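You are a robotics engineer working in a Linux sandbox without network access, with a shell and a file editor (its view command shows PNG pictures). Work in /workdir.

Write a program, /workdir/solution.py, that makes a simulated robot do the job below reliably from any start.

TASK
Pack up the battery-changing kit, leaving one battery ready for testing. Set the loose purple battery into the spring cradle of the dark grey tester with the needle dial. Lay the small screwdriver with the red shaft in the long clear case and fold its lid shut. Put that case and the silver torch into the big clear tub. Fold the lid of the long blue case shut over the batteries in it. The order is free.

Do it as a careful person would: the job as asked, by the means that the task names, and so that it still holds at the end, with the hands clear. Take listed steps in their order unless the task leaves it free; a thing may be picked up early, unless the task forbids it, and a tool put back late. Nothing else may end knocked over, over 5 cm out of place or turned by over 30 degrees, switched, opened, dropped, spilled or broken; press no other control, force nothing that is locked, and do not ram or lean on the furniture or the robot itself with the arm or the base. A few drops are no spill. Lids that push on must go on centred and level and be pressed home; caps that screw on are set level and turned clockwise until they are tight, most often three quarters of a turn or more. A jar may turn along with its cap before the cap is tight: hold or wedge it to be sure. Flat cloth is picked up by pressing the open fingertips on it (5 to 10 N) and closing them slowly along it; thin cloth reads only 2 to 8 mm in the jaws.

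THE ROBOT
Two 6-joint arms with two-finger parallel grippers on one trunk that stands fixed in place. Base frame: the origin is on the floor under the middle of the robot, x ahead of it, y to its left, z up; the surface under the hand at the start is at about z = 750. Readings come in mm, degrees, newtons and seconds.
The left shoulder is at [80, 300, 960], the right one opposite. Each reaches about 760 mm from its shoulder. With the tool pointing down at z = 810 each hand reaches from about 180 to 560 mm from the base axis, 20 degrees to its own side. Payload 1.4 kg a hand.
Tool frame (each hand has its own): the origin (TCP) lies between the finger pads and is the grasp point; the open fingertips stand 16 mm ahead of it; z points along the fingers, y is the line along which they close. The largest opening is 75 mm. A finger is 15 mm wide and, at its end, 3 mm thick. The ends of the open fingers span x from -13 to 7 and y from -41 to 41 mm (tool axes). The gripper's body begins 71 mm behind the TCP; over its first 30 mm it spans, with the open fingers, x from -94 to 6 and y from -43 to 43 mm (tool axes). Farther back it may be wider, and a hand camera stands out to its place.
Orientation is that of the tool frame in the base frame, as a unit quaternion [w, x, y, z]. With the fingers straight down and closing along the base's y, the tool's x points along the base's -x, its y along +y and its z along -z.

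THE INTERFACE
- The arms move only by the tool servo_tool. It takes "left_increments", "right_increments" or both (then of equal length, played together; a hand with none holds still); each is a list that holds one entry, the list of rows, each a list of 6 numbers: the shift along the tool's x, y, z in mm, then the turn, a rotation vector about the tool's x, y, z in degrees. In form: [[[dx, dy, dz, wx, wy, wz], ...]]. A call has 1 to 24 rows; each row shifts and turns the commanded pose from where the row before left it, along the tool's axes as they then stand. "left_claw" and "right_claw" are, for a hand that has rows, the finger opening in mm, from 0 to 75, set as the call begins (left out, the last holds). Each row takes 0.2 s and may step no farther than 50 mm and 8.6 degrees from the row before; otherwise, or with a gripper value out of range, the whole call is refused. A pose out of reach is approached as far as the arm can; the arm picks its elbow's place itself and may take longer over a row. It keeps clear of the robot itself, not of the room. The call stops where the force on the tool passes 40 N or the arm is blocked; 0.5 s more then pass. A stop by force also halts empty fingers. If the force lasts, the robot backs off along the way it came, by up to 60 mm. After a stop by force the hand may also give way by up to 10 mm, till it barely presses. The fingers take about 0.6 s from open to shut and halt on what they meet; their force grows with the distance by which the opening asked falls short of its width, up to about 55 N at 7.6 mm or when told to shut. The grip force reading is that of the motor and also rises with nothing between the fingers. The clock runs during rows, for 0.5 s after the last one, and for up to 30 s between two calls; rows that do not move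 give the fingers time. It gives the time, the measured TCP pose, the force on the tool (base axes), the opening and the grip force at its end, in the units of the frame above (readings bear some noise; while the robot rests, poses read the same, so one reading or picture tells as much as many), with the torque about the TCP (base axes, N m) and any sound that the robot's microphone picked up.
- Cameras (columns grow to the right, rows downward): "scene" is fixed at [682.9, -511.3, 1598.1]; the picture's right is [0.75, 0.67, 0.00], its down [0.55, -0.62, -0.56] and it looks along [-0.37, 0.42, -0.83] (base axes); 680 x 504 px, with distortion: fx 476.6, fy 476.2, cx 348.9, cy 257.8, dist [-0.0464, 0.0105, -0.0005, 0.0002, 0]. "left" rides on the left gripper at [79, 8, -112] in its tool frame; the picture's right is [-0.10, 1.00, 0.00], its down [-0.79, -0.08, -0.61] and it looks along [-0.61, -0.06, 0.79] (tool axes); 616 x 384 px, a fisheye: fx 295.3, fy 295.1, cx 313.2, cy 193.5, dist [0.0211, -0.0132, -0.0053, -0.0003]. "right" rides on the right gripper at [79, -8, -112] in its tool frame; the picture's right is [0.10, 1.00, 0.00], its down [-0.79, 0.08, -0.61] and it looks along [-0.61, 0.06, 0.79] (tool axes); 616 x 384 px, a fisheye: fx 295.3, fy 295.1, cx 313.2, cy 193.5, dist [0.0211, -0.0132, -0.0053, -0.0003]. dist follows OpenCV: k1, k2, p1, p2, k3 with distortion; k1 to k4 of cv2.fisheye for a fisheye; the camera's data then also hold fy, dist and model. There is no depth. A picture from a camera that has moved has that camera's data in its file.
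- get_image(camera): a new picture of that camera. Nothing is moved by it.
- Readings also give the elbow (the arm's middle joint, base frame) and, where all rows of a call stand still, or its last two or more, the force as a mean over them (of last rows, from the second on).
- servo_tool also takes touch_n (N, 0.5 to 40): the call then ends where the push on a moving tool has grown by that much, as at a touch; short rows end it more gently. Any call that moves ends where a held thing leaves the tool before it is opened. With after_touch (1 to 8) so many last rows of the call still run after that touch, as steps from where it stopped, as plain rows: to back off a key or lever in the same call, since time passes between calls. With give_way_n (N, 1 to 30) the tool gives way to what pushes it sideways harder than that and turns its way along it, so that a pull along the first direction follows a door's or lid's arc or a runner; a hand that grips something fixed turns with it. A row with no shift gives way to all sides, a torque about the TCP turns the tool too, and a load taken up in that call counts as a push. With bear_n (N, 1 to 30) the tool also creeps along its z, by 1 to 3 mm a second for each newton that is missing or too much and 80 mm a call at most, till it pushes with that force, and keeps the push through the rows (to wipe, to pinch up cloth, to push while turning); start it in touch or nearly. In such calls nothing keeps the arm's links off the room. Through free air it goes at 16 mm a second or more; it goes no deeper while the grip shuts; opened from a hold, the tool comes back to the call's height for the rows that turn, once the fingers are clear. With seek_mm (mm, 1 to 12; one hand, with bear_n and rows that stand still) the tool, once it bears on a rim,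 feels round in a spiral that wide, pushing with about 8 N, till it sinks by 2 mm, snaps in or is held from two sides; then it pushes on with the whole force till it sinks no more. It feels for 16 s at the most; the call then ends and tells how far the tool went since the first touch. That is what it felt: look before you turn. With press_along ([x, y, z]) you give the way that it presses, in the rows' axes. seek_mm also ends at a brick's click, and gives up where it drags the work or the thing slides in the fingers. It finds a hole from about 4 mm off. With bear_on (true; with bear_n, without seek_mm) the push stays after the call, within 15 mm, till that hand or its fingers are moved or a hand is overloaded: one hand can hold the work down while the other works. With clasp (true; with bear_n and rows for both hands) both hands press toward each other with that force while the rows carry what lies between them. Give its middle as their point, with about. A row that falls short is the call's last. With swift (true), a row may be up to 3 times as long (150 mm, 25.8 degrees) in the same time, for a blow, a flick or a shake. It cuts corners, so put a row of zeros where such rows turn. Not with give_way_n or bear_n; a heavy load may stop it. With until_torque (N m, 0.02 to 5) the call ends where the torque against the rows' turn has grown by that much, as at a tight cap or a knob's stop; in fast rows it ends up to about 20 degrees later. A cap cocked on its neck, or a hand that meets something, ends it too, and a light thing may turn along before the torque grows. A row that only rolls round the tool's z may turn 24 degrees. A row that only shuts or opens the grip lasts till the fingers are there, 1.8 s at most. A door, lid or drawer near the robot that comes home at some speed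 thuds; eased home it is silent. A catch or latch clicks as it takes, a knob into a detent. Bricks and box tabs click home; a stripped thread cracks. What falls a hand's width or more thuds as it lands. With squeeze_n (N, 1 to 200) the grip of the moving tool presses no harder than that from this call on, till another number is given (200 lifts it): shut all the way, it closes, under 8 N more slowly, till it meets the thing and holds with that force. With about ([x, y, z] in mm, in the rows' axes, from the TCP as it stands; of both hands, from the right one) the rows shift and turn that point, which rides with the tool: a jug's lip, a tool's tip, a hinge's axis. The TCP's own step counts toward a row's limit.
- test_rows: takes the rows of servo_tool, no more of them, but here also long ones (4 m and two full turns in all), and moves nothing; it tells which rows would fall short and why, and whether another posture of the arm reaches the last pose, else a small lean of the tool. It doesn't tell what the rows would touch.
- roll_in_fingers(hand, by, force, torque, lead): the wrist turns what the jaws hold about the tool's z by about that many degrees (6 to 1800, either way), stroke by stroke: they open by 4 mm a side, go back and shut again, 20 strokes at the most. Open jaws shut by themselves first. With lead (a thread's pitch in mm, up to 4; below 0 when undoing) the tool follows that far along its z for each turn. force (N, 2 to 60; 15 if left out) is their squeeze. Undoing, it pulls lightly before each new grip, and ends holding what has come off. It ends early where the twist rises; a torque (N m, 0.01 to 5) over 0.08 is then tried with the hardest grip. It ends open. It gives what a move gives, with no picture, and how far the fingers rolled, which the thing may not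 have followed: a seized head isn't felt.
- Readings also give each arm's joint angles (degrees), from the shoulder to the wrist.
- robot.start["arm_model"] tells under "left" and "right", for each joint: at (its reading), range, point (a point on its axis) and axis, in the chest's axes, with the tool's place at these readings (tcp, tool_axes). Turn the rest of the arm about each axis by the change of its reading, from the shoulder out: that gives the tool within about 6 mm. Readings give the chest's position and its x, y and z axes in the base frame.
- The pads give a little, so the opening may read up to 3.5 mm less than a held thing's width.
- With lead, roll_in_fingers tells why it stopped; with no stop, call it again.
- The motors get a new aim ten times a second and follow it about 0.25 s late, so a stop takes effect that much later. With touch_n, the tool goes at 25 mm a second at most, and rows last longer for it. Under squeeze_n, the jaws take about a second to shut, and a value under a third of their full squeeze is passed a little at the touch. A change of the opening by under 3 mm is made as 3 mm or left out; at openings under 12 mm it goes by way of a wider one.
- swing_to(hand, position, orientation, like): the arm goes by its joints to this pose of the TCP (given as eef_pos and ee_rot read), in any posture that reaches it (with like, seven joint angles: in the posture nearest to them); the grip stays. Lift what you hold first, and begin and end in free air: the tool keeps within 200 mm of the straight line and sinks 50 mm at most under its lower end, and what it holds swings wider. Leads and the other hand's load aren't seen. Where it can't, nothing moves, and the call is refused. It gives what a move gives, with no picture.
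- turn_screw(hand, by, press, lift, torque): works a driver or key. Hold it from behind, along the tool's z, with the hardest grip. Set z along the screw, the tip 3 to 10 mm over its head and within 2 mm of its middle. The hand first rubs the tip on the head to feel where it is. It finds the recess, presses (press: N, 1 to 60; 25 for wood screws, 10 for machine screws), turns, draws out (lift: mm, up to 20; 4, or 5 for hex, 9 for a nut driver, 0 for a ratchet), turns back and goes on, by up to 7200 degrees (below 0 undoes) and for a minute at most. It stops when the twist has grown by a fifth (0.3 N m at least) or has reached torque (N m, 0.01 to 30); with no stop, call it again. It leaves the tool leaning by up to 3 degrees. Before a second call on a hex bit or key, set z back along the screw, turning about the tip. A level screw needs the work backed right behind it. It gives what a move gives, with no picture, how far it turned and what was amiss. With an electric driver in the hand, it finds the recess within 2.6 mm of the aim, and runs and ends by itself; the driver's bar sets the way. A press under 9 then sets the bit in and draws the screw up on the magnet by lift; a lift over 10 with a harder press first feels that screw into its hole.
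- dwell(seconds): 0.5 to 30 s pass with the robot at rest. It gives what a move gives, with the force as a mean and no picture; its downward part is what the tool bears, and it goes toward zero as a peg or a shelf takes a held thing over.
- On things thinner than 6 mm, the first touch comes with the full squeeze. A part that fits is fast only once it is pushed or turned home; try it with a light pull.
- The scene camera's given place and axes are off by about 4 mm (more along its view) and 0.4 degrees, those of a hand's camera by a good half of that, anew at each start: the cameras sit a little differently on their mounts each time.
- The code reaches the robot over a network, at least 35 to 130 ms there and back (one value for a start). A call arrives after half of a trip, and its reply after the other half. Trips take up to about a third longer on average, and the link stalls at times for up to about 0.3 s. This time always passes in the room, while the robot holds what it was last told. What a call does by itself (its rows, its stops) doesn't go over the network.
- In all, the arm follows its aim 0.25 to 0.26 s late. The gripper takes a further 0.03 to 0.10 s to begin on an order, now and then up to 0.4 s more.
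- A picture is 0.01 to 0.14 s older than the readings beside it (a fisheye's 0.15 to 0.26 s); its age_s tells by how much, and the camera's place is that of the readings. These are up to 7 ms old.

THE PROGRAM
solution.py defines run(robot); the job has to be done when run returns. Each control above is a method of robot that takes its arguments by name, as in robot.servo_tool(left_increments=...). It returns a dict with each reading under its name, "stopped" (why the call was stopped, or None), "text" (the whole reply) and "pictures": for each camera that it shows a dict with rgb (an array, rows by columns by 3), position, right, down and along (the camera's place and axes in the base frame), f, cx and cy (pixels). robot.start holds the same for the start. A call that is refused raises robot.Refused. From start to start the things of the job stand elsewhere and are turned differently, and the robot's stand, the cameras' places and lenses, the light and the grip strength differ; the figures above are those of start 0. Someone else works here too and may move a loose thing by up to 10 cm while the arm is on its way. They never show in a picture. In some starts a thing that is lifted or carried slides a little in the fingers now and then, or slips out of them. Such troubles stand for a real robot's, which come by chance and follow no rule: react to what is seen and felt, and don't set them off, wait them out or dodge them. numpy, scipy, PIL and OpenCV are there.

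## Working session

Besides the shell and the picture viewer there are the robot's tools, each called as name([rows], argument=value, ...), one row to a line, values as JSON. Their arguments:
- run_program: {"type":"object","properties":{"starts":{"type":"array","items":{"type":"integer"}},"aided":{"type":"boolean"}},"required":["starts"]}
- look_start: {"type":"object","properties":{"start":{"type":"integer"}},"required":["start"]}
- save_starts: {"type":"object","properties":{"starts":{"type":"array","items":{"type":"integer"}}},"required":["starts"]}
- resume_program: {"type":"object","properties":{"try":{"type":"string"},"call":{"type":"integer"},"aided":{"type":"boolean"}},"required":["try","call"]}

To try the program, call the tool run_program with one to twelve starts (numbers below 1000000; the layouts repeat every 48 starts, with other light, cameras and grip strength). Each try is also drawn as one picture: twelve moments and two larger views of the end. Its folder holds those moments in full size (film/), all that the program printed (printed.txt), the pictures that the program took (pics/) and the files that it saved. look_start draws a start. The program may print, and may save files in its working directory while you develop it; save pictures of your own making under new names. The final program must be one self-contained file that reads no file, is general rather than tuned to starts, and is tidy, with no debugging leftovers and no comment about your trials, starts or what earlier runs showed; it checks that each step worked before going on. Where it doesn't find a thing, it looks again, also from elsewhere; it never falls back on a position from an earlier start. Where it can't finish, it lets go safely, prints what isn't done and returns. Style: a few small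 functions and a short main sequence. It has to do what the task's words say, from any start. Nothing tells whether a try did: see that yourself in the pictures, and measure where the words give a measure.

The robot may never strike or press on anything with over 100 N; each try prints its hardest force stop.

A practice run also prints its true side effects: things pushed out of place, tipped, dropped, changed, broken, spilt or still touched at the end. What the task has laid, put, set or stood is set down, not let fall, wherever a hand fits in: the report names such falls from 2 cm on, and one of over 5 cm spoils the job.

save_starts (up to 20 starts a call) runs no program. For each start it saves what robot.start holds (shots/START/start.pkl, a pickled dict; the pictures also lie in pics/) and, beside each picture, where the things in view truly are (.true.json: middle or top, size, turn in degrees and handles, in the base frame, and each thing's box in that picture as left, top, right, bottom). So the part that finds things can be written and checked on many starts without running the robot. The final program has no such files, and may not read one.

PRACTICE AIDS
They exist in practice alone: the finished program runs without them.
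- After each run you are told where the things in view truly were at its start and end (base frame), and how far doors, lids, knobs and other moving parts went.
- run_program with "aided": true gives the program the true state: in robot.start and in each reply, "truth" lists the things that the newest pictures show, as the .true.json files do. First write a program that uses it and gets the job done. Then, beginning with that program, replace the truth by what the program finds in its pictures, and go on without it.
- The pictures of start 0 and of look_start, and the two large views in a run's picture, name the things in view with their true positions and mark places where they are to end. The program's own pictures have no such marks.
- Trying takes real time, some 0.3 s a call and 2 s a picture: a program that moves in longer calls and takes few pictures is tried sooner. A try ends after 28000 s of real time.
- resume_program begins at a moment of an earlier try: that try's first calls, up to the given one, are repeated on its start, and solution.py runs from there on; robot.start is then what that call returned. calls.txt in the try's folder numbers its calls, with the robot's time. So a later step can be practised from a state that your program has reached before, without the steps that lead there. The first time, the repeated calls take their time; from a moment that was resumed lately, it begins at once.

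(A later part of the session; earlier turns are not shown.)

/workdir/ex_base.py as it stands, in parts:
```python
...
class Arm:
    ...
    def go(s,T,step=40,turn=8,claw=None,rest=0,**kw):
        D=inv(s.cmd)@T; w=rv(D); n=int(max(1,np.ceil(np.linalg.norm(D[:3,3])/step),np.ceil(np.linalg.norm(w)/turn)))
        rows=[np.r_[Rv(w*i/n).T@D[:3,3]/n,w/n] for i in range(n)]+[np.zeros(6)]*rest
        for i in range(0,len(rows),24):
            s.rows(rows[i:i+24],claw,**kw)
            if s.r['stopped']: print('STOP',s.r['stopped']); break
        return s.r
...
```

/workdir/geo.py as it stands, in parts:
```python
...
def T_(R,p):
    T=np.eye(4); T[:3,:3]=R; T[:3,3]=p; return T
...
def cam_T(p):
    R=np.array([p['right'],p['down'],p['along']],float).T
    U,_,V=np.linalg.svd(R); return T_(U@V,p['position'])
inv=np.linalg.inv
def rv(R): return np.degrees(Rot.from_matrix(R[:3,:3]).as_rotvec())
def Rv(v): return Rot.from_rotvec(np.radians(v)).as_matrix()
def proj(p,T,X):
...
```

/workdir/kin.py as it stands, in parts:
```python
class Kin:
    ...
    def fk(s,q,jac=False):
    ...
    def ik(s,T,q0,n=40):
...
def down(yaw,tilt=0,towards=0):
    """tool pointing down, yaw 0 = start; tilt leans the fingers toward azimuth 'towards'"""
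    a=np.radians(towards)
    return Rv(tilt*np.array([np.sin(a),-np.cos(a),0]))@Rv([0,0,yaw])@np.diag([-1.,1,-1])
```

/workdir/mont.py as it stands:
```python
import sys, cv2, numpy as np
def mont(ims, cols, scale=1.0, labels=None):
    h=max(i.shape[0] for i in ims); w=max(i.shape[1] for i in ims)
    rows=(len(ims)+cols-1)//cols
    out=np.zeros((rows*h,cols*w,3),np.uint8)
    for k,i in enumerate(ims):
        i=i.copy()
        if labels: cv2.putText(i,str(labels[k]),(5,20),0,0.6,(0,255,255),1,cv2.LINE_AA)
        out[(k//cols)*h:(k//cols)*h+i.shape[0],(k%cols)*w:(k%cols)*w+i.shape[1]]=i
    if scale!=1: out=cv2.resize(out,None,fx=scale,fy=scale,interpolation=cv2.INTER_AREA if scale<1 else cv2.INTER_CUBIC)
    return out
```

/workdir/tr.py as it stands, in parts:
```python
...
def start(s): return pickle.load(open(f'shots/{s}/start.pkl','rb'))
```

View /workdir/v/m.png

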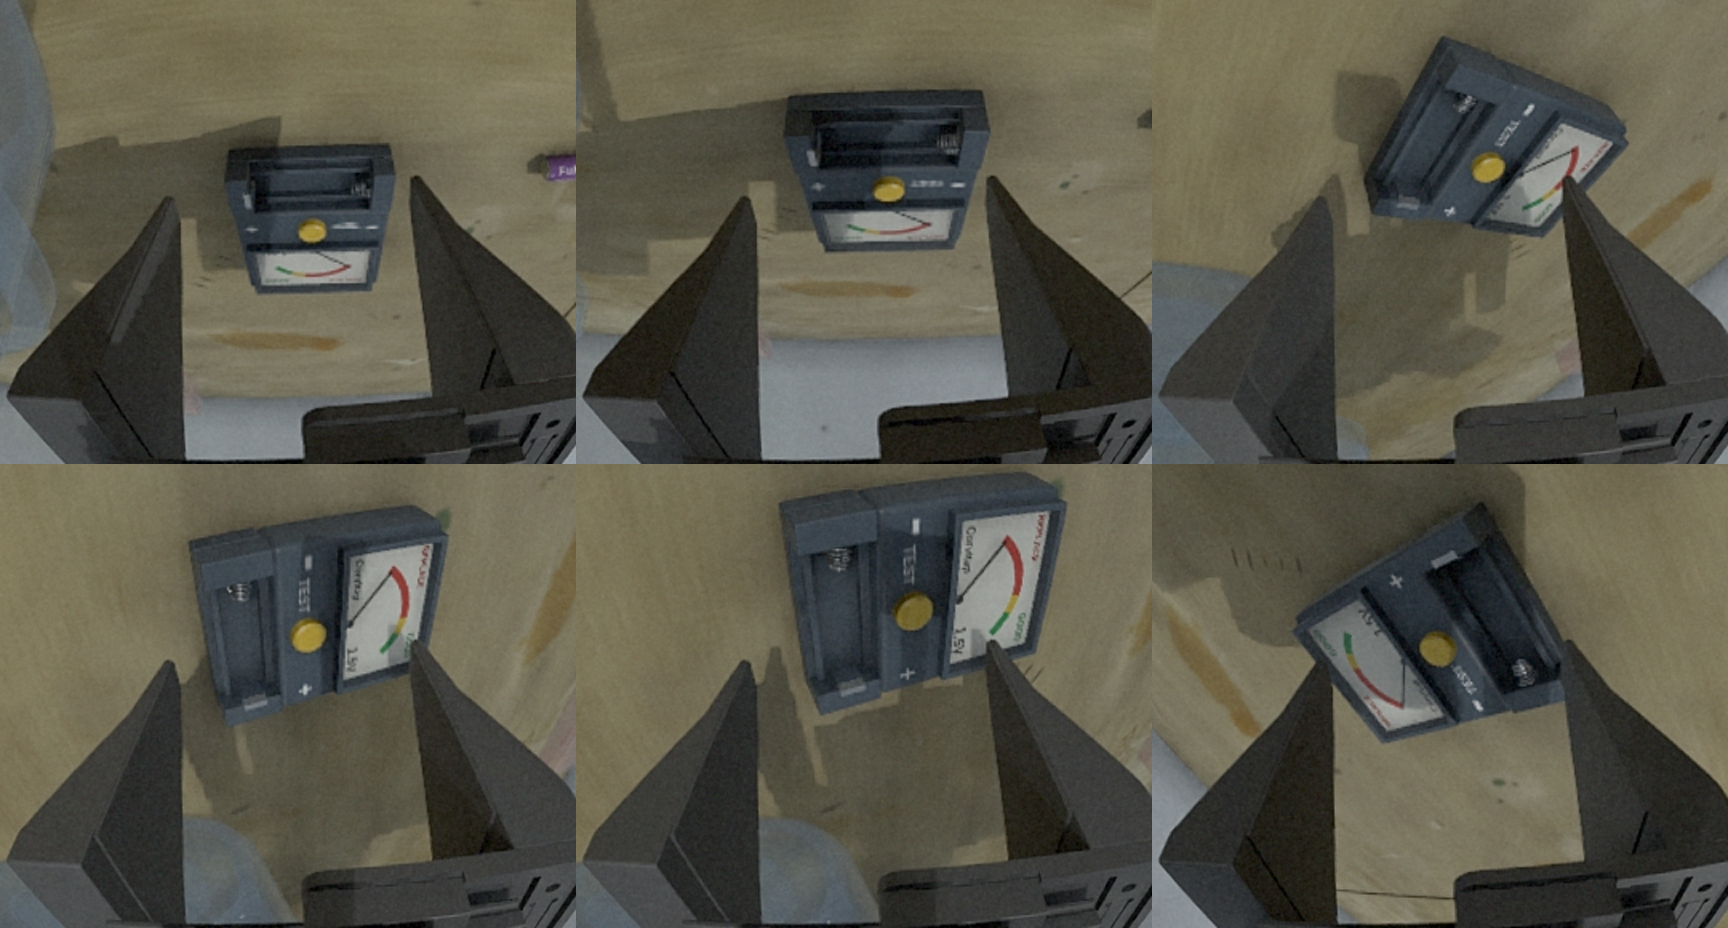

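```bash
cd /workdir; python3 -c "
import pickle
from geo import *
log=pickle.load(open('runs/004_start1/log.pkl','rb'))
for t in log[2][1]['truth']: print(t)
print(log[2][0].get('truth')==log[1][1]['truth'])
"
cat > boxcal.py <<'E'
from geo import *
from scipy.optimize import least_squares
import itertools
def corners(t):
    s=np.array(t['size'])/2; c=np.array(t['centre'],float); c[2]=np.mean(t['foot_top_z'])
    return c+(np.array(list(itertools.product([-1,1],repeat=3)))*s)@Rv([0,0,t['yaw']]).T
def boxfit(p,things,verbose=False):
    th=[t for t in things if 'box' in t and 'size' in t and len(t['size'])==3 and t.get('tilt',0)==0]
    T0=cam_T(p)
    def mk(x): return T_(Rv(x[3:])@T0[:3,:3],T0[:3,3]+x[:3])
    def res(x):
        T=mk(x); r=[]
        for t in th:
            uv=proj(p,T,corners(t)); r+=list(np.r_[uv.min(0),uv.max(0)]-t['box'])
        return np.r_[r,x[:3]/30,x[3:]/10]
    o=least_squares(res,np.zeros(6),loss='soft_l1')
    if verbose:
        for t,r in zip(th,o.fun[:-6].reshape(-1,4)): print(t['name'],r,t['box'])
    return mk(o.x),o.x,len(th),np.median(np.abs(o.fun[:-6])) if th else 9
E
python3 -c "
from boxcal import *; from tr import *
for s,c in ((0,'scene'),(0,'right'),(7,'left')):
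    d=start(s); print(boxfit(d['pictures'][c],json.load(open(f'shots/{s}/pics/000_{c}.true.json'))['things'],True)[1:])
"

```

```text
{'name': 'doubtful battery', 'centre': [548.0, 366.0, 757.0], 'size': [50.0, 14.0, 14.0], 'yaw': 98.0, 'tilt': 0, 'foot_top_z': [750.0, 764.0]}
{'name': 'tester cradle', 'top': [554.0, 212.0, 760.0], 'size': [52.0, 16.0], 'yaw': -90.0}
{'name': 'small screwdriver', 'centre': [232.0, 246.0, 757.0], 'size': [140.0, 14.0, 14.0], 'yaw': 94.0, 'tilt': 0, 'foot_top_z': [750.0, 764.0]}
{'name': 'clear case', 'top': [366.0, 250.0, 754.0], 'size': [204.0, 60.0], 'yaw': 58.0}
{'name': 'clear case lid', 'centre': [330.0, 273.0, 804.0], 'handles': [[330.0, 273.0, 841.0]], 'moves': 'turns', 'axis': [-0.53, -0.85, 0.0], 'pivot': [337.0, 268.0, 769.0], 'now': 95.0, 'shut_open': [0.0, 95.0]}
{'name': 'clear case', 'centre': [366.0, 250.0, 759.0], 'size': [212.0, 68.0, 19.0], 'yaw': 58.0, 'tilt': 0, 'foot_top_z': [750.0, 769.0]}
{'name': 'clear plastic tub', 'centre': [430.0, -5.0, 808.0], 'size': [269.0, 279.0, 116.0], 'yaw': -90.0, 'tilt': 0, 'foot_top_z': [750.0, 866.0]}
{'name': 'torch', 'centre': [250.0, -3.0, 772.0], 'size': [167.0, 44.0, 44.0], 'yaw': 90.0, 'tilt': 0, 'foot_top_z': [750.0, 794.0], 'handles': [[251.0, -26.0, 768.0]]}
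{'name': 'blue case lid', 'centre': [433.0, -275.0, 808.0], 'handles': [[430.0, -275.0, 849.0]], 'moves': 'turns', 'axis': [0.0, 1.0, 0.0], 'pivot': [428.0, -275.0, 770.0], 'now': 90.0, 'shut_open': [0.0, 95.0]}
{'name': 'tester cradle spring', 'centre': [554.0, 237.0, 767.0], 'moves': 'slides', 'axis': [0.0, 1.0, 0.0], 'now': -0.0, 'shut_open': [0.0, 6.0]}
{'name': 'test button', 'centre': [578.0, 215.0, 773.0], 'handles': [[578.0, 215.0, 777.0]], 'moves': 'slides', 'axis': [0.0, 0.0, -1.0], 'now': -0.0, 'shut_open': [0.0, 3.0]}
{'name': 'battery tester', 'centre': [590.0, 215.0, 764.0], 'size': [80.0, 100.0, 27.0], 'yaw': -90.0, 'tilt': 0, 'foot_top_z': [750.0, 777.0]}
{'name': 'blue case', 'centre': [390.0, -275.0, 760.0], 'size': [200.0, 74.0, 20.0], 'yaw': -90.0, 'tilt': 0, 'foot_top_z': [750.0, 770.0]}
{'name': 'new battery', 'centre': [403.0, -217.0, 761.0], 'size': [50.0, 14.0, 14.0], 'yaw': 94.0, 'tilt': 7, 'foot_top_z': [753.0, 769.0]}
{'name': 'new battery', 'centre': [386.0, -211.0, 761.0], 'size': [50.0, 14.0, 14.0], 'yaw': -91.0, 'tilt': 7, 'foot_top_z': [753.0, 769.0]}
{'name': 'new battery', 'centre': [370.0, -209.0, 761.0], 'size': [50.0, 14.0, 14.0], 'yaw': -88.0, 'tilt': 7, 'foot_top_z': [753.0, 769.0]}
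True
doubtful battery [-3.96 -1.83 -3.5   0.39] [504, 273, 529, 282]
small screwdriver [-0.19 -0.44  0.29  3.77] [369, 230, 424, 264]
clear case [-3.05 -0.63  0.14  2.88] [434, 180, 493, 258]
clear plastic tub [-30.97 -12.97  14.91  32.6 ] [307, 244, 474, 409]
torch [  5.84 -12.88  19.17   8.39] [233, 286, 303, 331]
blue case [13.61  0.24  8.27 -2.48] [202, 377, 315, 494]
notebook [-1.83 -6.66 -0.52 83.57] [267, 443, 420, 523]
(array([14.06, 28.79, 62.23, -3.42,  0.2 , -0.49]), 7, np.float64(3.6337259654315233))
doubtful battery [ 0.17 -0.99  2.02  0.28] [531, 257, 542, 282]
small screwdriver [  8.2   11.85 -15.83  -3.77] [535, 55, 605, 183]
clear case [-4.12  3.05 -1.26 -4.19] [560, 161, 644, 224]
clear plastic tub [ -2.58 -31.14  35.61  -0.63] [265, 64, 582, 349]
torch [-0.28 -0.15  0.79  7.23] [247, -102, 481, 32]
blue case [ 9.38 26.99 -0.53 -2.3 ] [54, 72, 243, 182]
notebook [ 0.85  0.5  -1.23 19.81] [86, 201, 242, 294]
(array([10.41, -0.99, 14.44, -0.47,  5.5 ,  0.8 ]), 7, np.float64(2.4429289718277545))
doubtful battery [ 1.05 -1.24  0.09  1.08] [313, 261, 337, 291]
small screwdriver [ 0.34 15.93 -6.01 -2.05] [58, -16, 200, 46]
clear case [ 0.29  0.2  -0.47  1.22] [226, 46, 324, 251]
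clear plastic tub [-28.41 -31.65  30.23  -7.05] [-18, 138, 173, 363]
blue case [-23.9    2.78   5.44  -0.33] [-19, 169, 6, 220]
battery tester [-44.17   1.07   0.82  -0.6 ] [244, 256, 276, 317]
(array([-0.96, -2.16, -0.91,  1.47,  1.73,  1.33]), 6, np.float64(1.2294519782572024))
```

```bash
cd /workdir; cat >> ex_base.py <<'E'
def go_joint(A,T,claw=None,rest=2):
    q0,_=A.k.ik(A.cmd,A.q); q1,e=A.k.ik(T,q0,80)
    n=1
    while True:
        P=[A.cmd]+[A.k.fk(q0+(q1-q0)*i/n) for i in range(1,n)]+[T]
        rows=[np.r_[D[:3,3],rv(D)] for D in (inv(a)@b for a,b in zip(P,P[1:]))]
        if max(np.linalg.norm(r[:3]) for r in rows)<45 and max(np.linalg.norm(r[3:]) for r in rows)<8.4: break
        n+=1
    rows+=[np.zeros(6)]*rest
    for i in range(0,len(rows),24):
        A.rows(rows[i:i+24],claw)
        if A.r['stopped']: print('STOP',A.r['stopped']); break
def strip(r):
    return {k:v for k,v in r.items() if k not in('text',)}
E
cat > ex2.py <<'E'
def run(robot):
    rng=np.random.default_rng(int(robot.start['pictures']['scene']['f']*10))
    L=Arm(robot,'left'); R=Arm(robot,'right'); log=[]
    for A,s in ((L,1),(R,-1)):
        A.go(T_(np.eye(3),[0,0,40])@A.cmd)
        go_joint(A,T_(down(s*70),[180,s*600,930]))
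    scene=robot.get_image(camera='scene')
    for A,s,n in ((L,1,36),(R,-1,20)):
        poses=[]
        while len(poses)<n:
            p=np.array([rng.uniform(280,660),s*rng.uniform(-20,480),rng.uniform(900,960)])
            az=np.degrees(np.arctan2(p[1]-s*300,p[0]-60))
            T=T_(down(az+rng.uniform(-105,105),rng.uniform(0,30),az+rng.normal()*60),p)
            q,e=A.k.ik(T,A.k.at,80)
            if e<0.5 and (q>A.k.range[:,0]+5).all() and (q<A.k.range[:,1]-5).all() and q[2]<150: poses.append((q,T))
        q=A.q
        while poses:
            i=np.argmin([np.abs((a-q)*[2,2,2,1,1,1]).max() for a,_ in poses]); q,T=poses.pop(i)
            go_joint(A,T)
            r=robot.get_image(camera=A.h); log.append((A.h,strip(A.r),r['pictures'][A.h],A.cmd.copy()))
        go_joint(A,T_(down(s*70),[180,s*600,930]))
    pickle.dump((strip(robot.start),scene,log),open('log.pkl','wb'))
E
cat geo.py kin.py ex_base.py ex2.py > solution.py
```

```text
(no output)
```

run_program(starts=[0,7,12], aided=true)

```text
start 0: the program ran to its end; ended at 141 s after 120 calls; force stops 0; side effects: none; picture: runs/005_start0/film.png
truly, at the start (base frame, mm): doubtful battery middle [603.0, 101.0, 757.0], turned -147.0 degrees; tester cradle top [604.0, 23.0, 760.0], turned -90.0 degrees; small screwdriver middle [365.0, -2.0, 757.0], turned -176.0 degrees; clear case top [434.0, 161.0, 754.0], turned -77.0 degrees; clear case lid middle [476.0, 171.0, 804.0], turned to 95.0 degrees (shut 0.0, open 95.0); clear case middle [434.0, 161.0, 759.0], turned -77.0 degrees; clear plastic tub middle [480.0, -194.0, 808.0], turned -90.0 degrees; torch middle [277.0, -273.0, 772.0], turned -105.0 degrees; blue case lid middle [483.0, -464.0, 808.0], turned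 to 90.0 degrees (shut 0.0, open 95.0); new battery middle [420.0, -398.0, 761.0], turned -88.0 degrees; new battery middle [436.0, -400.0, 761.0], turned -91.0 degrees; new battery middle [453.0, -406.0, 761.0], turned 94.0 degrees; blue case middle [440.0, -464.0, 760.0], turned -90.0 degrees; notebook middle [630.0, -480.0, 756.0], turned -6.0 degrees; test button middle [628.0, 26.0, 773.0], slid to -0.0 (shut 0.0, open 3.0); plush bee middle [717.0, 467.0, 778.0]
truly, at the end (base frame, mm): doubtful battery middle [603.0, 101.0, 757.0], turned -147.0 degrees; tester cradle top [604.0, 23.0, 760.0], turned -90.0 degrees; small screwdriver middle [365.0, -2.0, 757.0], turned -176.0 degrees; clear case top [434.0, 161.0, 754.0], turned -77.0 degrees; clear case lid middle [476.0, 171.0, 804.0], turned to 95.0 degrees (shut 0.0, open 95.0); clear case middle [434.0, 161.0, 759.0], turned -77.0 degrees; clear plastic tub middle [480.0, -194.0, 808.0], turned -90.0 degrees; torch middle [277.0, -273.0, 772.0], turned -105.0 degrees; blue case lid middle [483.0, -464.0, 808.0], turned to 90.0 degrees (shut 0.0, open 95.0); blue case middle [440.0, -464.0, 760.0], turned -90.0 degrees; new battery middle [420.0, -398.0, 761.0], turned -88.0 degrees; new battery middle [436.0, -400.0, 761.0], turned -91.0 degrees; new battery middle [453.0, -406.0, 761.0], turned 94.0 degrees; yellow duster middle [523.0, -742.0, 751.0], its own corners [[413.0, -649.0, 751.0], [428.0, -846.0, 752.0], [626.0, -831.0, 752.0], [611.0, -635.0, 752.0]], 100% lying open
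truly, parts that move: clear case lid turns from 0 (shut) to 95 (open) degrees: 95 at the start, 95 to 95 on the way, 95 at the end; blue case lid turns from 0 (shut) to 95 (open) degrees: 90 at the start, 90 to 90 on the way, 90 at the end; test button slides from 0 (shut) to 3 (open) mm: -0 at the start, -0 to -0 on the way, -0 at the end; reverse button slides from 0 (shut) to 2 (open) mm: -0 at the start, -0 to -0 on the way, -0 at the end; forward button slides from 0 (shut) to 2 (open) mm: -0 at the start, -0 to -0 on the way, -0 at the end; tester cradle spring slides from 0 (shut) to 6 (open) mm: -0 at the start, -0 to -0 on the way, -0 at the end; tester needle turns from -50 (shut) to 50 (open) degrees: -50 at the start, -50 to -50 on the way, -50 at the end

start 7: the program ran to its end; ended at 147 s after 119 calls; force stops 0; side effects: none; picture: runs/005_start7/film.png
truly, at the start (base frame, mm): doubtful battery middle [629.0, 302.0, 757.0], turned 158.0 degrees; tester cradle top [604.0, 184.0, 760.0], turned -90.0 degrees; small screwdriver middle [294.0, 148.0, 757.0], turned 82.0 degrees; clear case top [456.0, 273.0, 754.0], turned 178.0 degrees; clear case lid middle [455.0, 230.0, 804.0], turned to 95.0 degrees (shut 0.0, open 95.0); clear case middle [456.0, 273.0, 759.0], turned 178.0 degrees; clear plastic tub middle [514.0, -20.0, 808.0], turned -177.0 degrees; torch middle [280.0, -140.0, 772.0], turned 113.0 degrees; blue case lid middle [483.0, -303.0, 808.0], turned to 90.0 degrees (shut 0.0, open 95.0); blue case middle [440.0, -303.0, 760.0], turned -90.0 degrees; new battery middle [420.0, -237.0, 761.0], turned -88.0 degrees; new battery middle [436.0, -239.0, 761.0], turned -91.0 degrees; new battery middle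 [453.0, -245.0, 761.0], turned 94.0 degrees; tester cradle spring middle [604.0, 209.0, 767.0], slid to -0.0 (shut 0.0, open 6.0); test button middle [628.0, 187.0, 773.0], slid to -0.0 (shut 0.0, open 3.0); battery tester middle [640.0, 187.0, 764.0], turned -90.0 degrees
truly, at the end (base frame, mm): doubtful battery middle [629.0, 302.0, 757.0], turned 158.0 degrees; tester cradle top [604.0, 184.0, 760.0], turned -90.0 degrees; small screwdriver middle [294.0, 148.0, 757.0], turned 82.0 degrees; clear case top [456.0, 273.0, 754.0], turned 178.0 degrees; clear case lid middle [455.0, 230.0, 804.0], turned to 95.0 degrees (shut 0.0, open 95.0); clear case middle [456.0, 273.0, 759.0], turned 178.0 degrees; clear plastic tub middle [514.0, -20.0, 808.0], turned -177.0 degrees; torch middle [280.0, -140.0, 772.0], turned 113.0 degrees; blue case lid middle [483.0, -303.0, 808.0], turned to 90.0 degrees (shut 0.0, open 95.0); blue case middle [440.0, -303.0, 760.0], turned -90.0 degrees; yellow duster middle [523.0, -792.0, 751.0], its own corners [[413.0, -699.0, 751.0], [428.0, -896.0, 752.0], [626.0, -881.0, 752.0], [611.0, -685.0, 752.0]], 100% lying open; new battery middle [420.0, -237.0, 761.0], turned -88.0 degrees; plastic pot plant middle [614.0, 634.0, 823.0], turned -90.0 degrees
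truly, parts that move: clear case lid turns from 0 (shut) to 95 (open) degrees: 95 at the start, 95 to 95 on the way, 95 at the end; blue case lid turns from 0 (shut) to 95 (open) degrees: 90 at the start, 90 to 90 on the way, 90 at the end; tester cradle spring slides from 0 (shut) to 6 (open) mm: -0 at the start, -0 to -0 on the way, -0 at the end; test button slides from 0 (shut) to 3 (open) mm: -0 at the start, -0 to -0 on the way, -0 at the end; reverse button slides from 0 (shut) to 2 (open) mm: -0 at the start, -0 to -0 on the way, -0 at the end; forward button slides from 0 (shut) to 2 (open) mm: -0 at the start, -0 to -0 on the way, -0 at the end; tester needle turns from -50 (shut) to 50 (open) degrees: -50 at the start, -50 to -50 on the way, -50 at the end

start 12: the program ran to its end; ended at 150 s after 119 calls; force stops 0; side effects: none; picture: runs/005_start12/film.png
truly, at the start (base frame, mm): doubtful battery middle [454.0, 373.0, 757.0], turned -30.0 degrees; tester cradle top [604.0, 191.0, 760.0], turned -90.0 degrees; small screwdriver middle [284.0, 277.0, 757.0], turned -66.0 degrees; clear case top [466.0, 207.0, 754.0], turned 30.0 degrees; clear case lid middle [445.0, 244.0, 804.0], turned to 95.0 degrees (shut 0.0, open 95.0); clear case middle [466.0, 207.0, 759.0], turned 30.0 degrees; clear plastic tub middle [480.0, -26.0, 808.0], turned -90.0 degrees; torch middle [290.0, -100.0, 772.0], turned 92.0 degrees; blue case lid middle [483.0, -296.0, 808.0], turned to 90.0 degrees (shut 0.0, open 95.0); blue case middle [440.0, -296.0, 760.0], turned -90.0 degrees; new battery middle [420.0, -230.0, 761.0], turned -88.0 degrees; new battery middle [436.0, -232.0, 761.0], turned -91.0 degrees; new battery middle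 [453.0, -238.0, 761.0], turned 94.0 degrees; tester cradle spring middle [604.0, 216.0, 767.0], slid to -0.0 (shut 0.0, open 6.0); test button middle [628.0, 194.0, 773.0], slid to -0.0 (shut 0.0, open 3.0); notebook middle [630.0, -430.0, 756.0], turned -6.0 degrees
truly, at the end (base frame, mm): doubtful battery middle [454.0, 373.0, 757.0], turned -30.0 degrees; tester cradle top [604.0, 191.0, 760.0], turned -90.0 degrees; small screwdriver middle [284.0, 277.0, 757.0], turned -66.0 degrees; clear case top [466.0, 207.0, 754.0], turned 30.0 degrees; clear case lid middle [445.0, 244.0, 804.0], turned to 95.0 degrees (shut 0.0, open 95.0); clear case middle [466.0, 207.0, 759.0], turned 30.0 degrees; clear plastic tub middle [480.0, -26.0, 808.0], turned -90.0 degrees; torch middle [290.0, -100.0, 772.0], turned 92.0 degrees; blue case lid middle [483.0, -296.0, 808.0], turned to 90.0 degrees (shut 0.0, open 95.0); yellow duster middle [523.0, -692.0, 751.0], its own corners [[413.0, -599.0, 751.0], [428.0, -796.0, 752.0], [626.0, -781.0, 752.0], [611.0, -585.0, 752.0]], 100% lying open; blue case middle [440.0, -296.0, 760.0], turned -90.0 degrees
truly, parts that move: clear case lid turns from 0 (shut) to 95 (open) degrees: 95 at the start, 95 to 95 on the way, 95 at the end; blue case lid turns from 0 (shut) to 95 (open) degrees: 90 at the start, 90 to 90 on the way, 90 at the end; tester cradle spring slides from 0 (shut) to 6 (open) mm: -0 at the start, -0 to -0 on the way, -0 at the end; test button slides from 0 (shut) to 3 (open) mm: -0 at the start, -0 to -0 on the way, -0 at the end; reverse button slides from 0 (shut) to 2 (open) mm: -0 at the start, -0 to -0 on the way, -0 at the end; forward button slides from 0 (shut) to 2 (open) mm: -0 at the start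, -0 to -0 on the way, -0 at the end; tester needle turns from -50 (shut) to 50 (open) degrees: -50 at the start, -50 to -50 on the way, -50 at the end; pink case lid turns from 0 (shut) to 95 (open) degrees: -0 at the start, -0 to -0 on the way, -0 at the end
```

```bash
cd /workdir; cat > orth.py <<'E'
from geo import *
import pickle
from mont import mont
def ortho(p,T,x0,x1,y0,y1,res=1.,z=750,img=None):
    xs=np.arange(x1,x0,-res); ys=np.arange(y1,y0,-res)
    X=np.stack(np.broadcast_arrays(xs[:,None],ys[None,:],z),-1)
    uv=proj(p,T,X).astype(np.float32)
    return cv2.remap(p['rgb'] if img is None else img,uv[...,0],uv[...,1],cv2.INTER_LINEAR)
def bright(i,g=0.7): return np.clip(255*(i/255.)**g,0,255).astype(np.uint8)[...,::-1].copy()
E
python3 -c "
from orth import *
st,sc,log=pickle.load(open('runs/005_start7/log.pkl','rb'))
p=sc['pictures']['scene']
ims=[bright(ortho(p,cam_T(p),200,900,-450,550,1.5))]
for i in (3,9,16,22,30):
    h,r,p,c=log[i]; ims.append(bright(ortho(p,cam_T(p),200,900,-450,550,1.5)))
cv2.imwrite('v/m.png',mont(ims,3))
"

```

```text
(no output)
```

View /workdir/v/m.png

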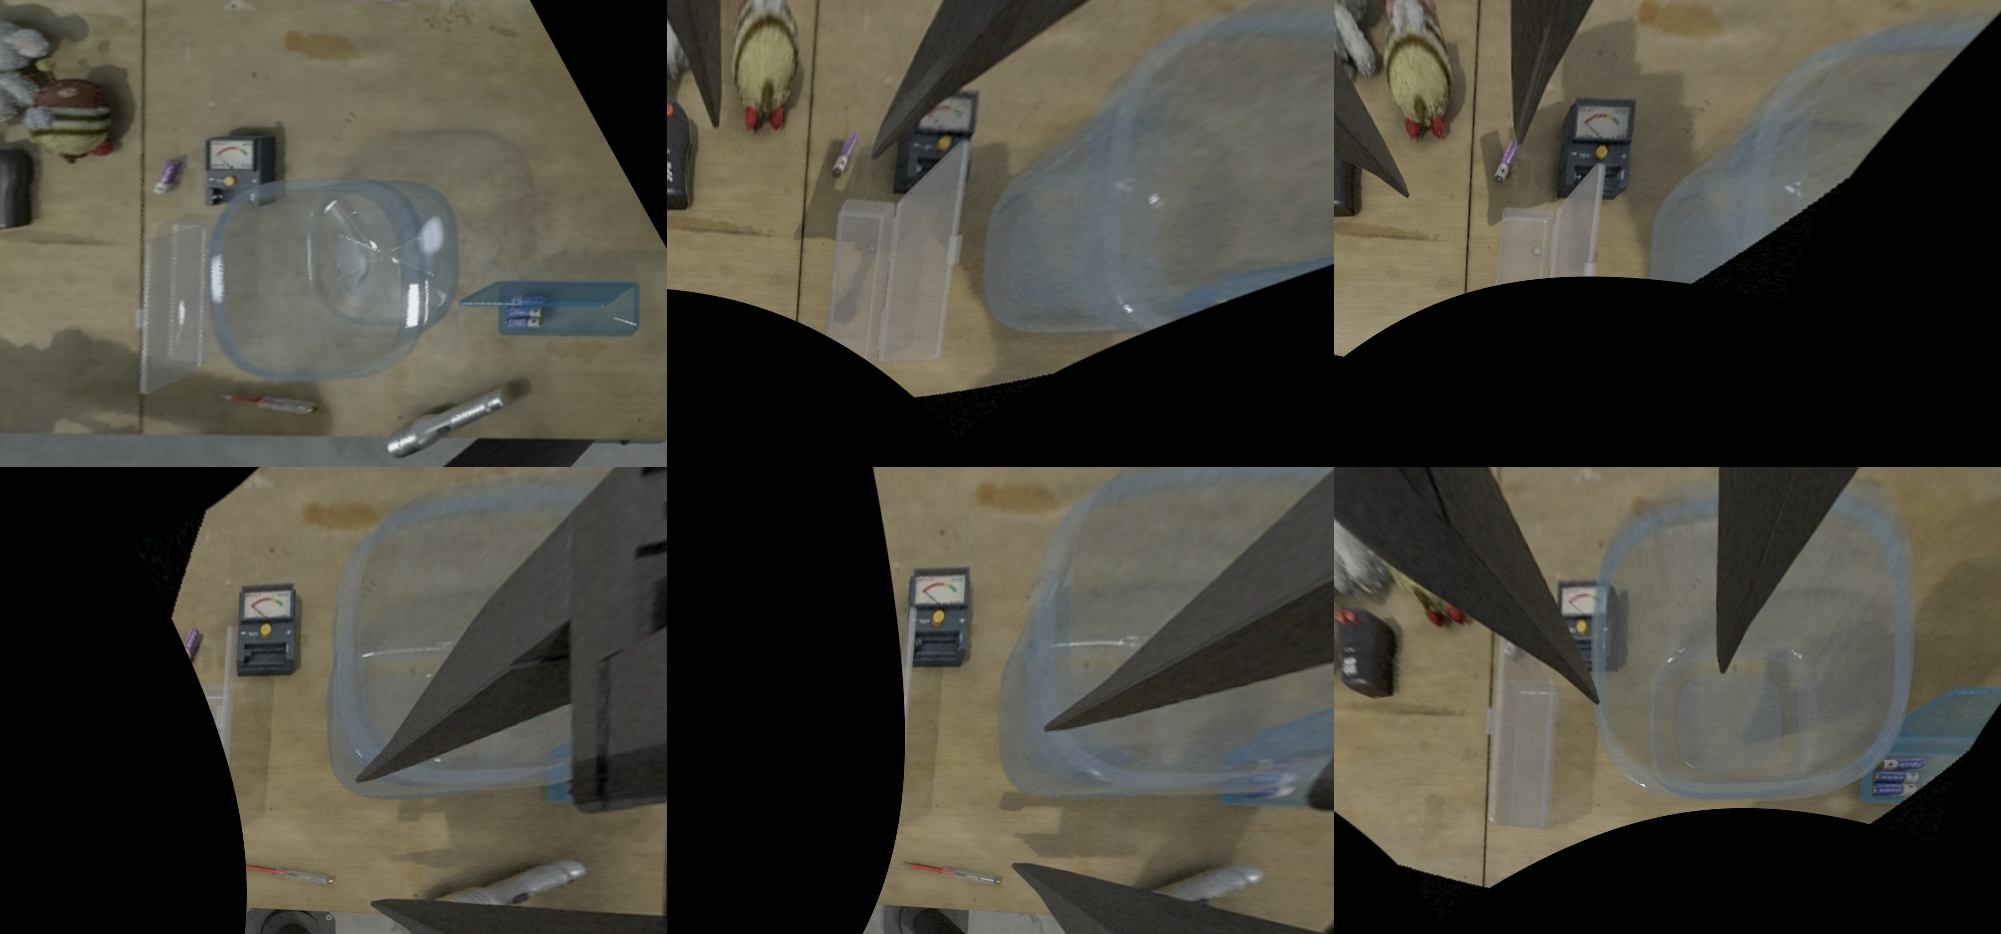

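```bash
cd /workdir; python3 -c "
from orth import *
st,sc,log=pickle.load(open('runs/005_start7/log.pkl','rb'))
def hp(p,*a):
    g=np.log(p['rgb'].astype(np.float32).mean(2)+8)
    o=ortho(p,cam_T(p),*a,img=g); o=cv2.GaussianBlur(o,(0,0),1.2)-cv2.GaussianBlur(o,(0,0),8)
    return cv2.cvtColor(np.clip(128+o*2500,0,255).astype(np.uint8),cv2.COLOR_GRAY2BGR)
p=sc['pictures']['scene']
ims=[hp(p,250,850,0,600,1.)]
for i in (0,1,3,6,9):
    h,r,p,c=log[i]; ims.append(hp(p,250,850,0,600,1.))
cv2.imwrite('v/m.png',mont(ims,3,0.85))
"

```

```text
(no output)
```

View /workdir/v/m.png

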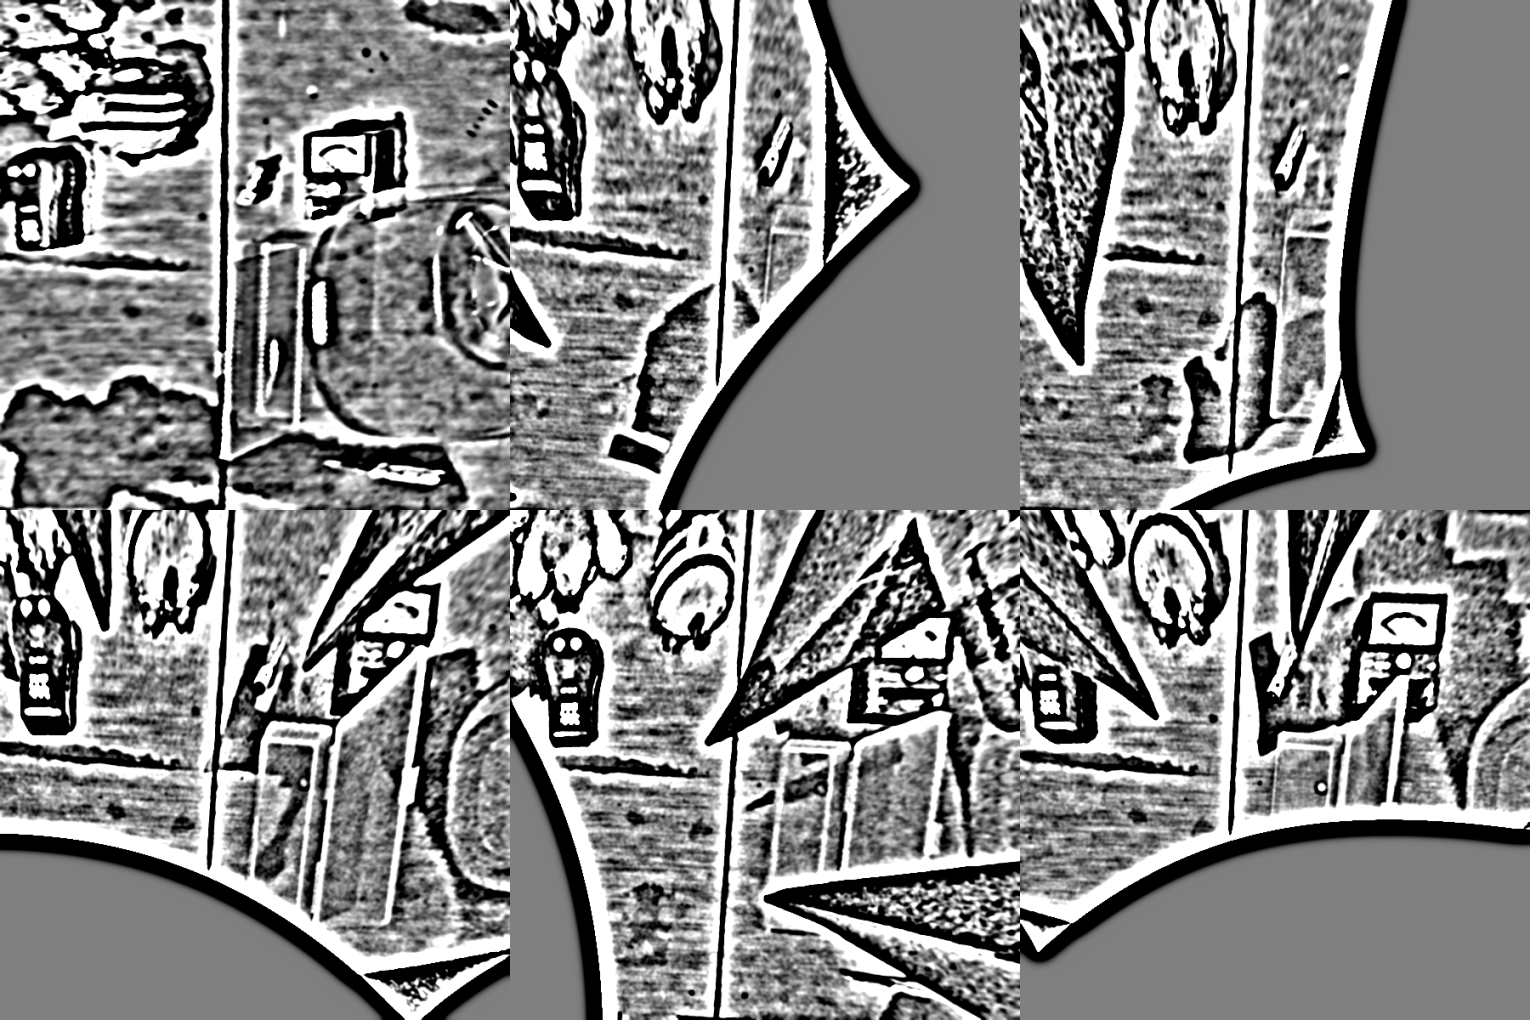

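```bash
cd /workdir; cat > ba.py <<'E'
from orth import *
import sys, time
from scipy.optimize import least_squares
import scipy.sparse as sp
from scipy.sparse.linalg import spsolve
X0,X1,Y0,Y1=150,950,-850,850
def prep(p,T):
    rgb=p['rgb'].astype(np.float32); b=np.log(cv2.GaussianBlur(rgb,(0,0),1.5)+3)
    ch=np.stack([b[...,0]-b[...,1],b[...,1]-b[...,2]],-1)
    cand=(ch[...,1]>0.25)&(ch[...,0]>-0.1)&(b[...,1]>3)
    m=np.median(ch[cand],0)
    wood=(np.abs(ch[...,0]-m[0])<0.16)&(ch[...,1]-m[1]>-0.13)&(ch[...,1]-m[1]<0.5)&(b[...,1]>2.8)
    wood=cv2.morphologyEx(wood.astype(np.uint8),cv2.MORPH_CLOSE,np.ones((5,5)))
    wood=cv2.erode(wood,np.ones((5,5)))
    p['wood']=wood.astype(np.float32); p['g']=np.log(rgb.mean(2)+8)
def grain(p,T,res):
    xs=np.arange(X1,X0,-res); ys=np.arange(Y1,Y0,-res)
    X=np.stack(np.broadcast_arrays(xs[:,None],ys[None,:],750.),-1)
    uv=proj(p,T,X).astype(np.float32)
    g=cv2.remap(p['g'],uv[...,0],uv[...,1],cv2.INTER_LINEAR); m=cv2.remap(p['wood'],uv[...,0],uv[...,1],cv2.INTER_LINEAR)>0.9
    d=X-T[:3,3]
    if p['model']=='fisheye': m&=(np.hypot(d[...,0],d[...,1])<2.0*-d[...,2])&(d@T[:3,2]>0.3*np.linalg.norm(d,axis=-1))
    m=m.astype(np.float32)
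    f=lambda s:cv2.GaussianBlur(g*m,(0,0),s/res)/(cv2.GaussianBlur(m,(0,0),s/res)+1e-4)
    h=np.tanh((f(1.3)-f(6))/0.025)*m
    return h.astype(np.float32),m
def match(A,B,res,rad,half=24,step=30,thr=0.4):
    (a,ma),(b,mb)=A,B; r=int(rad/res); h=int(half/res); st=int(step/res); out=[]
    fa=cv2.blur(ma,(2*h+1,2*h+1)); fb=cv2.blur(mb,(2*h+1,2*h+1))
    for i in range(r+h,a.shape[0]-r-h-1,st):
        for j in range(r+h,a.shape[1]-r-h-1,st):
            if fa[i,j]<0.75 or fb[i,j]<0.6: continue
            c=cv2.matchTemplate(b[i-h-r:i+h+r+1,j-h-r:j+h+r+1],a[i-h:i+h+1,j-h:j+h+1],cv2.TM_CCORR_NORMED)
            _,v,_,(x,y)=cv2.minMaxLoc(c)
            if v<thr or not(0<x<2*r and 0<y<2*r): continue
            dy=(c[y+1,x]-c[y-1,x])/(2*(2*v-c[y+1,x]-c[y-1,x])+1e-9); dx=(c[y,x+1]-c[y,x-1])/(2*(2*v-c[y,x+1]-c[y,x-1])+1e-9)
            out.append([X1-i*res,Y1-j*res,X1-(i+y+dy-r)*res,Y1-(j+x+dx-r)*res,v])
    return np.array(out).reshape(-1,5)
def tocam(T,xy):
    d=(np.c_[xy,np.full(len(xy),750.)]-T[:3,3])@T[:3,:3]; return d/np.linalg.norm(d,axis=1,keepdims=True)
def hit(Ts,idx,d):
    w=np.einsum('nij,nj->ni',Ts[idx,:3,:3],d); o=Ts[idx,:3,3]; v=w*((750-o[:,2])/w[:,2])[:,None]
    Pm=np.zeros((len(d),2,3)); Pm[:,0,0]=1;Pm[:,1,1]=1;Pm[:,:,2]=-v[:,:2]/v[:,2:]
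    S=np.cross(np.eye(3)[None],v[:,None,:]).transpose(0,2,1)
    return (o+v)[:,:2],np.concatenate([Pm,Pm@S*np.pi/180],2)
def solve(Ts,Tn,M,scales):
    I,Jx,Da,Db=M; n=len(Ts)
    for s in scales:
        a,Ja=hit(Ts,I,Da); b,Jb=hit(Ts,Jx,Db); r=a-b; w=1/(1+(r**2).sum(1)/s**2)/max(s/2,0.7)
        rows=np.arange(2*len(r)).repeat(6)
        J=sp.csr_matrix(((Ja*w[:,None,None]).ravel(),(rows,(6*I[:,None,None]+np.arange(6)+np.zeros((1,2,1),int)).ravel())),shape=(2*len(r),6*n))-sp.csr_matrix(((Jb*w[:,None,None]).ravel(),(rows,(6*Jx[:,None,None]+np.arange(6)+np.zeros((1,2,1),int)).ravel())),shape=(2*len(r),6*n))
        pr=np.tile([1/10]*3+[1/3]*3,n); pr[:6]=[100,100,100,1000,1000,1000]
        e=np.concatenate([np.r_[T[:3,3]-N[:3,3],rv(T[:3,:3]@N[:3,:3].T)] for T,N in zip(Ts,Tn)])
        H=(J.T@J).toarray()+np.diag(pr**2)
        dx=np.linalg.solve(H,-J.T@(r*w[:,None]).ravel()-pr**2*e).reshape(-1,6)
        Ts=np.array([T_(Rv(d[3:])@T[:3,:3],T[:3,3]+d[:3]) for T,d in zip(Ts,dx)])
    return Ts,np.linalg.norm(r,axis=1),np.sqrt(np.diag(np.linalg.inv(H))).reshape(-1,6)
if __name__=='__main__':
    st,sc,log=pickle.load(open(sys.argv[1]+'/log.pkl','rb'))
    P=[sc['pictures']['scene']]+[l[2] for l in log]; Tn=np.array([cam_T(p) for p in P]); Ts=Tn.copy()
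    for p,T in zip(P,Ts): prep(p,T)
    for res,rad,scales in ((2.,50,[30,20,15,10,7,5,4,3,3]),(2.,24,[10,7,5,4,3,2,2]),(1.5,9,[4,3,2,2,1.5]),(1.,4,[2,1.5,1,1,1])):
        t=time.time(); G=[grain(p,T,res) for p,T in zip(P,Ts)]; I=[];J=[];Da=[];Db=[]
        for i in range(len(P)):
            for j in range(i):
                m=match(G[i],G[j],res,rad,half=32 if rad>10 else 24,step=40 if rad>10 else 30)
                I+=[i]*len(m);J+=[j]*len(m);Da.append(tocam(Ts[i],m[:,:2]));Db.append(tocam(Ts[j],m[:,2:4]))
        M=(np.array(I),np.array(J),np.vstack(Da),np.vstack(Db))
        Ts,r,sd=solve(Ts,Tn,M,scales); print(res,rad,len(r),np.percentile(r,[25,50,75,90]),(r[M[1]==0]<2).sum(),time.time()-t)
    cnt=np.bincount(np.r_[M[0][r<1],M[1][r<1]],minlength=len(P))
    pickle.dump((Ts,M,r,sd,cnt),open(sys.argv[1]+'/ba.pkl','wb'))
    if len(sys.argv)>2:
      for i in range(1,len(P),2): print(i,cnt[i],Ts[i,:3,3]-Tn[i,:3,3],rv(Ts[i,:3,:3]@Tn[i,:3,:3].T),sd[i].max())
E
python3 ba.py runs/005_start7 v
```

```text
2.0 50 15953 [ 0.54  0.99  1.95 10.57] 1329 4.795005559921265
2.0 24 21645 [0.32 0.6  1.11 2.01] 1993 10.569144010543823
1.5 9 42786 [0.41 0.77 1.41 2.46] 3817 16.85767650604248
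1.0 4 41491 [0.39 0.73 1.27 2.02] 3789 27.449370622634888
1 1188 [ 19.26 -20.38  -5.12] [-1.11  2.42  2.31] 0.12631574934938572
3 1264 [ 11.56 -20.7   -2.14] [0.68 2.04 2.29] 0.11459314472991265
5 1015 [ 11.21 -22.73  -1.41] [-0.2   3.69  1.74] 0.12800031361109243
7 1200 [  8.63 -17.45  -1.05] [1.34 2.53 2.08] 0.22719226689002
9 1296 [ 12.99 -23.34  -3.94] [0.67 1.8  1.96] 0.10293715123116162
11 1410 [ 10.49 -19.49  -3.17] [1.36 1.65 2.22] 0.09447901209041767
13 1115 [ 10.44 -14.34  -5.51] [2.13 1.34 2.38] 0.12191286314271059
15 1192 [ 15.84 -12.81 -10.77] [2.23 1.66 2.43] 0.13456523643814455
17 719 [ 8.24 -6.17 -0.27] [ 3.58 -0.33  1.69] 0.13022005622143673
19 201 [ 4.95 -5.73 -4.73] [2.76 0.79 2.31] 0.36869251198803676
21 733 [ 7.08 -8.21 -3.33] [2.85 0.96 2.19] 0.14367393062504547
23 466 [ 8.09 -3.96 -3.69] [2.65 0.59 2.32] 0.20862495001473977
25 1374 [ 17.6  -23.08  -2.87] [0.3  3.66 1.93] 0.08316390417509442
27 1248 [ 18.97 -18.61  -8.48] [1.4  3.38 1.5 ] 0.12565433072256324
29 1521 [ 14.21 -14.62  -9.98] [2.33 1.53 1.98] 0.09703790848603538
31 819 [ 11.02 -12.44  -8.63] [3.25 0.16 2.08] 0.14154173648415447
33 991 [  6.23 -11.85  -0.83] [3.05 0.76 1.94] 0.10264934425990116
35 1537 [ 10.33 -20.93  -7.24] [1.87 3.21 2.1 ] 0.08804584545178228
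37 799 [19.87 -7.43  8.47] [ 4.62  1.33 -1.85] 0.16803111316716118
39 991 [ 16.69 -10.56   3.63] [ 2.1   3.47 -1.61] 0.12769655834803417
41 724 [14.07 -5.19  7.  ] [ 2.63  3.51 -1.8 ] 0.12128654025386994
43 751 [ 8.62 -4.41  3.58] [ 1.9   4.11 -1.49] 0.12908648471692374
45 591 [  3.8  -13.17  -3.95] [-0.61  5.14 -1.09] 0.16598289696133006
47 401 [ 4.5  -2.7   0.99] [ 2.89  4.34 -1.2 ] 0.1678063482949905
49 728 [12.43 -9.3   5.47] [-0.06  4.28 -1.57] 0.1314970776283274
51 887 [ 14.24 -12.99  -0.03] [ 0.09  3.85 -1.36] 0.12565651333338834
53 732 [ 4.24 -6.66 -2.37] [ 1.83  3.38 -1.14] 0.11986571644519363
55 136 [-12.09 -15.55   6.19] [-3.8  -1.57 -1.11] 0.6051347349438972
```

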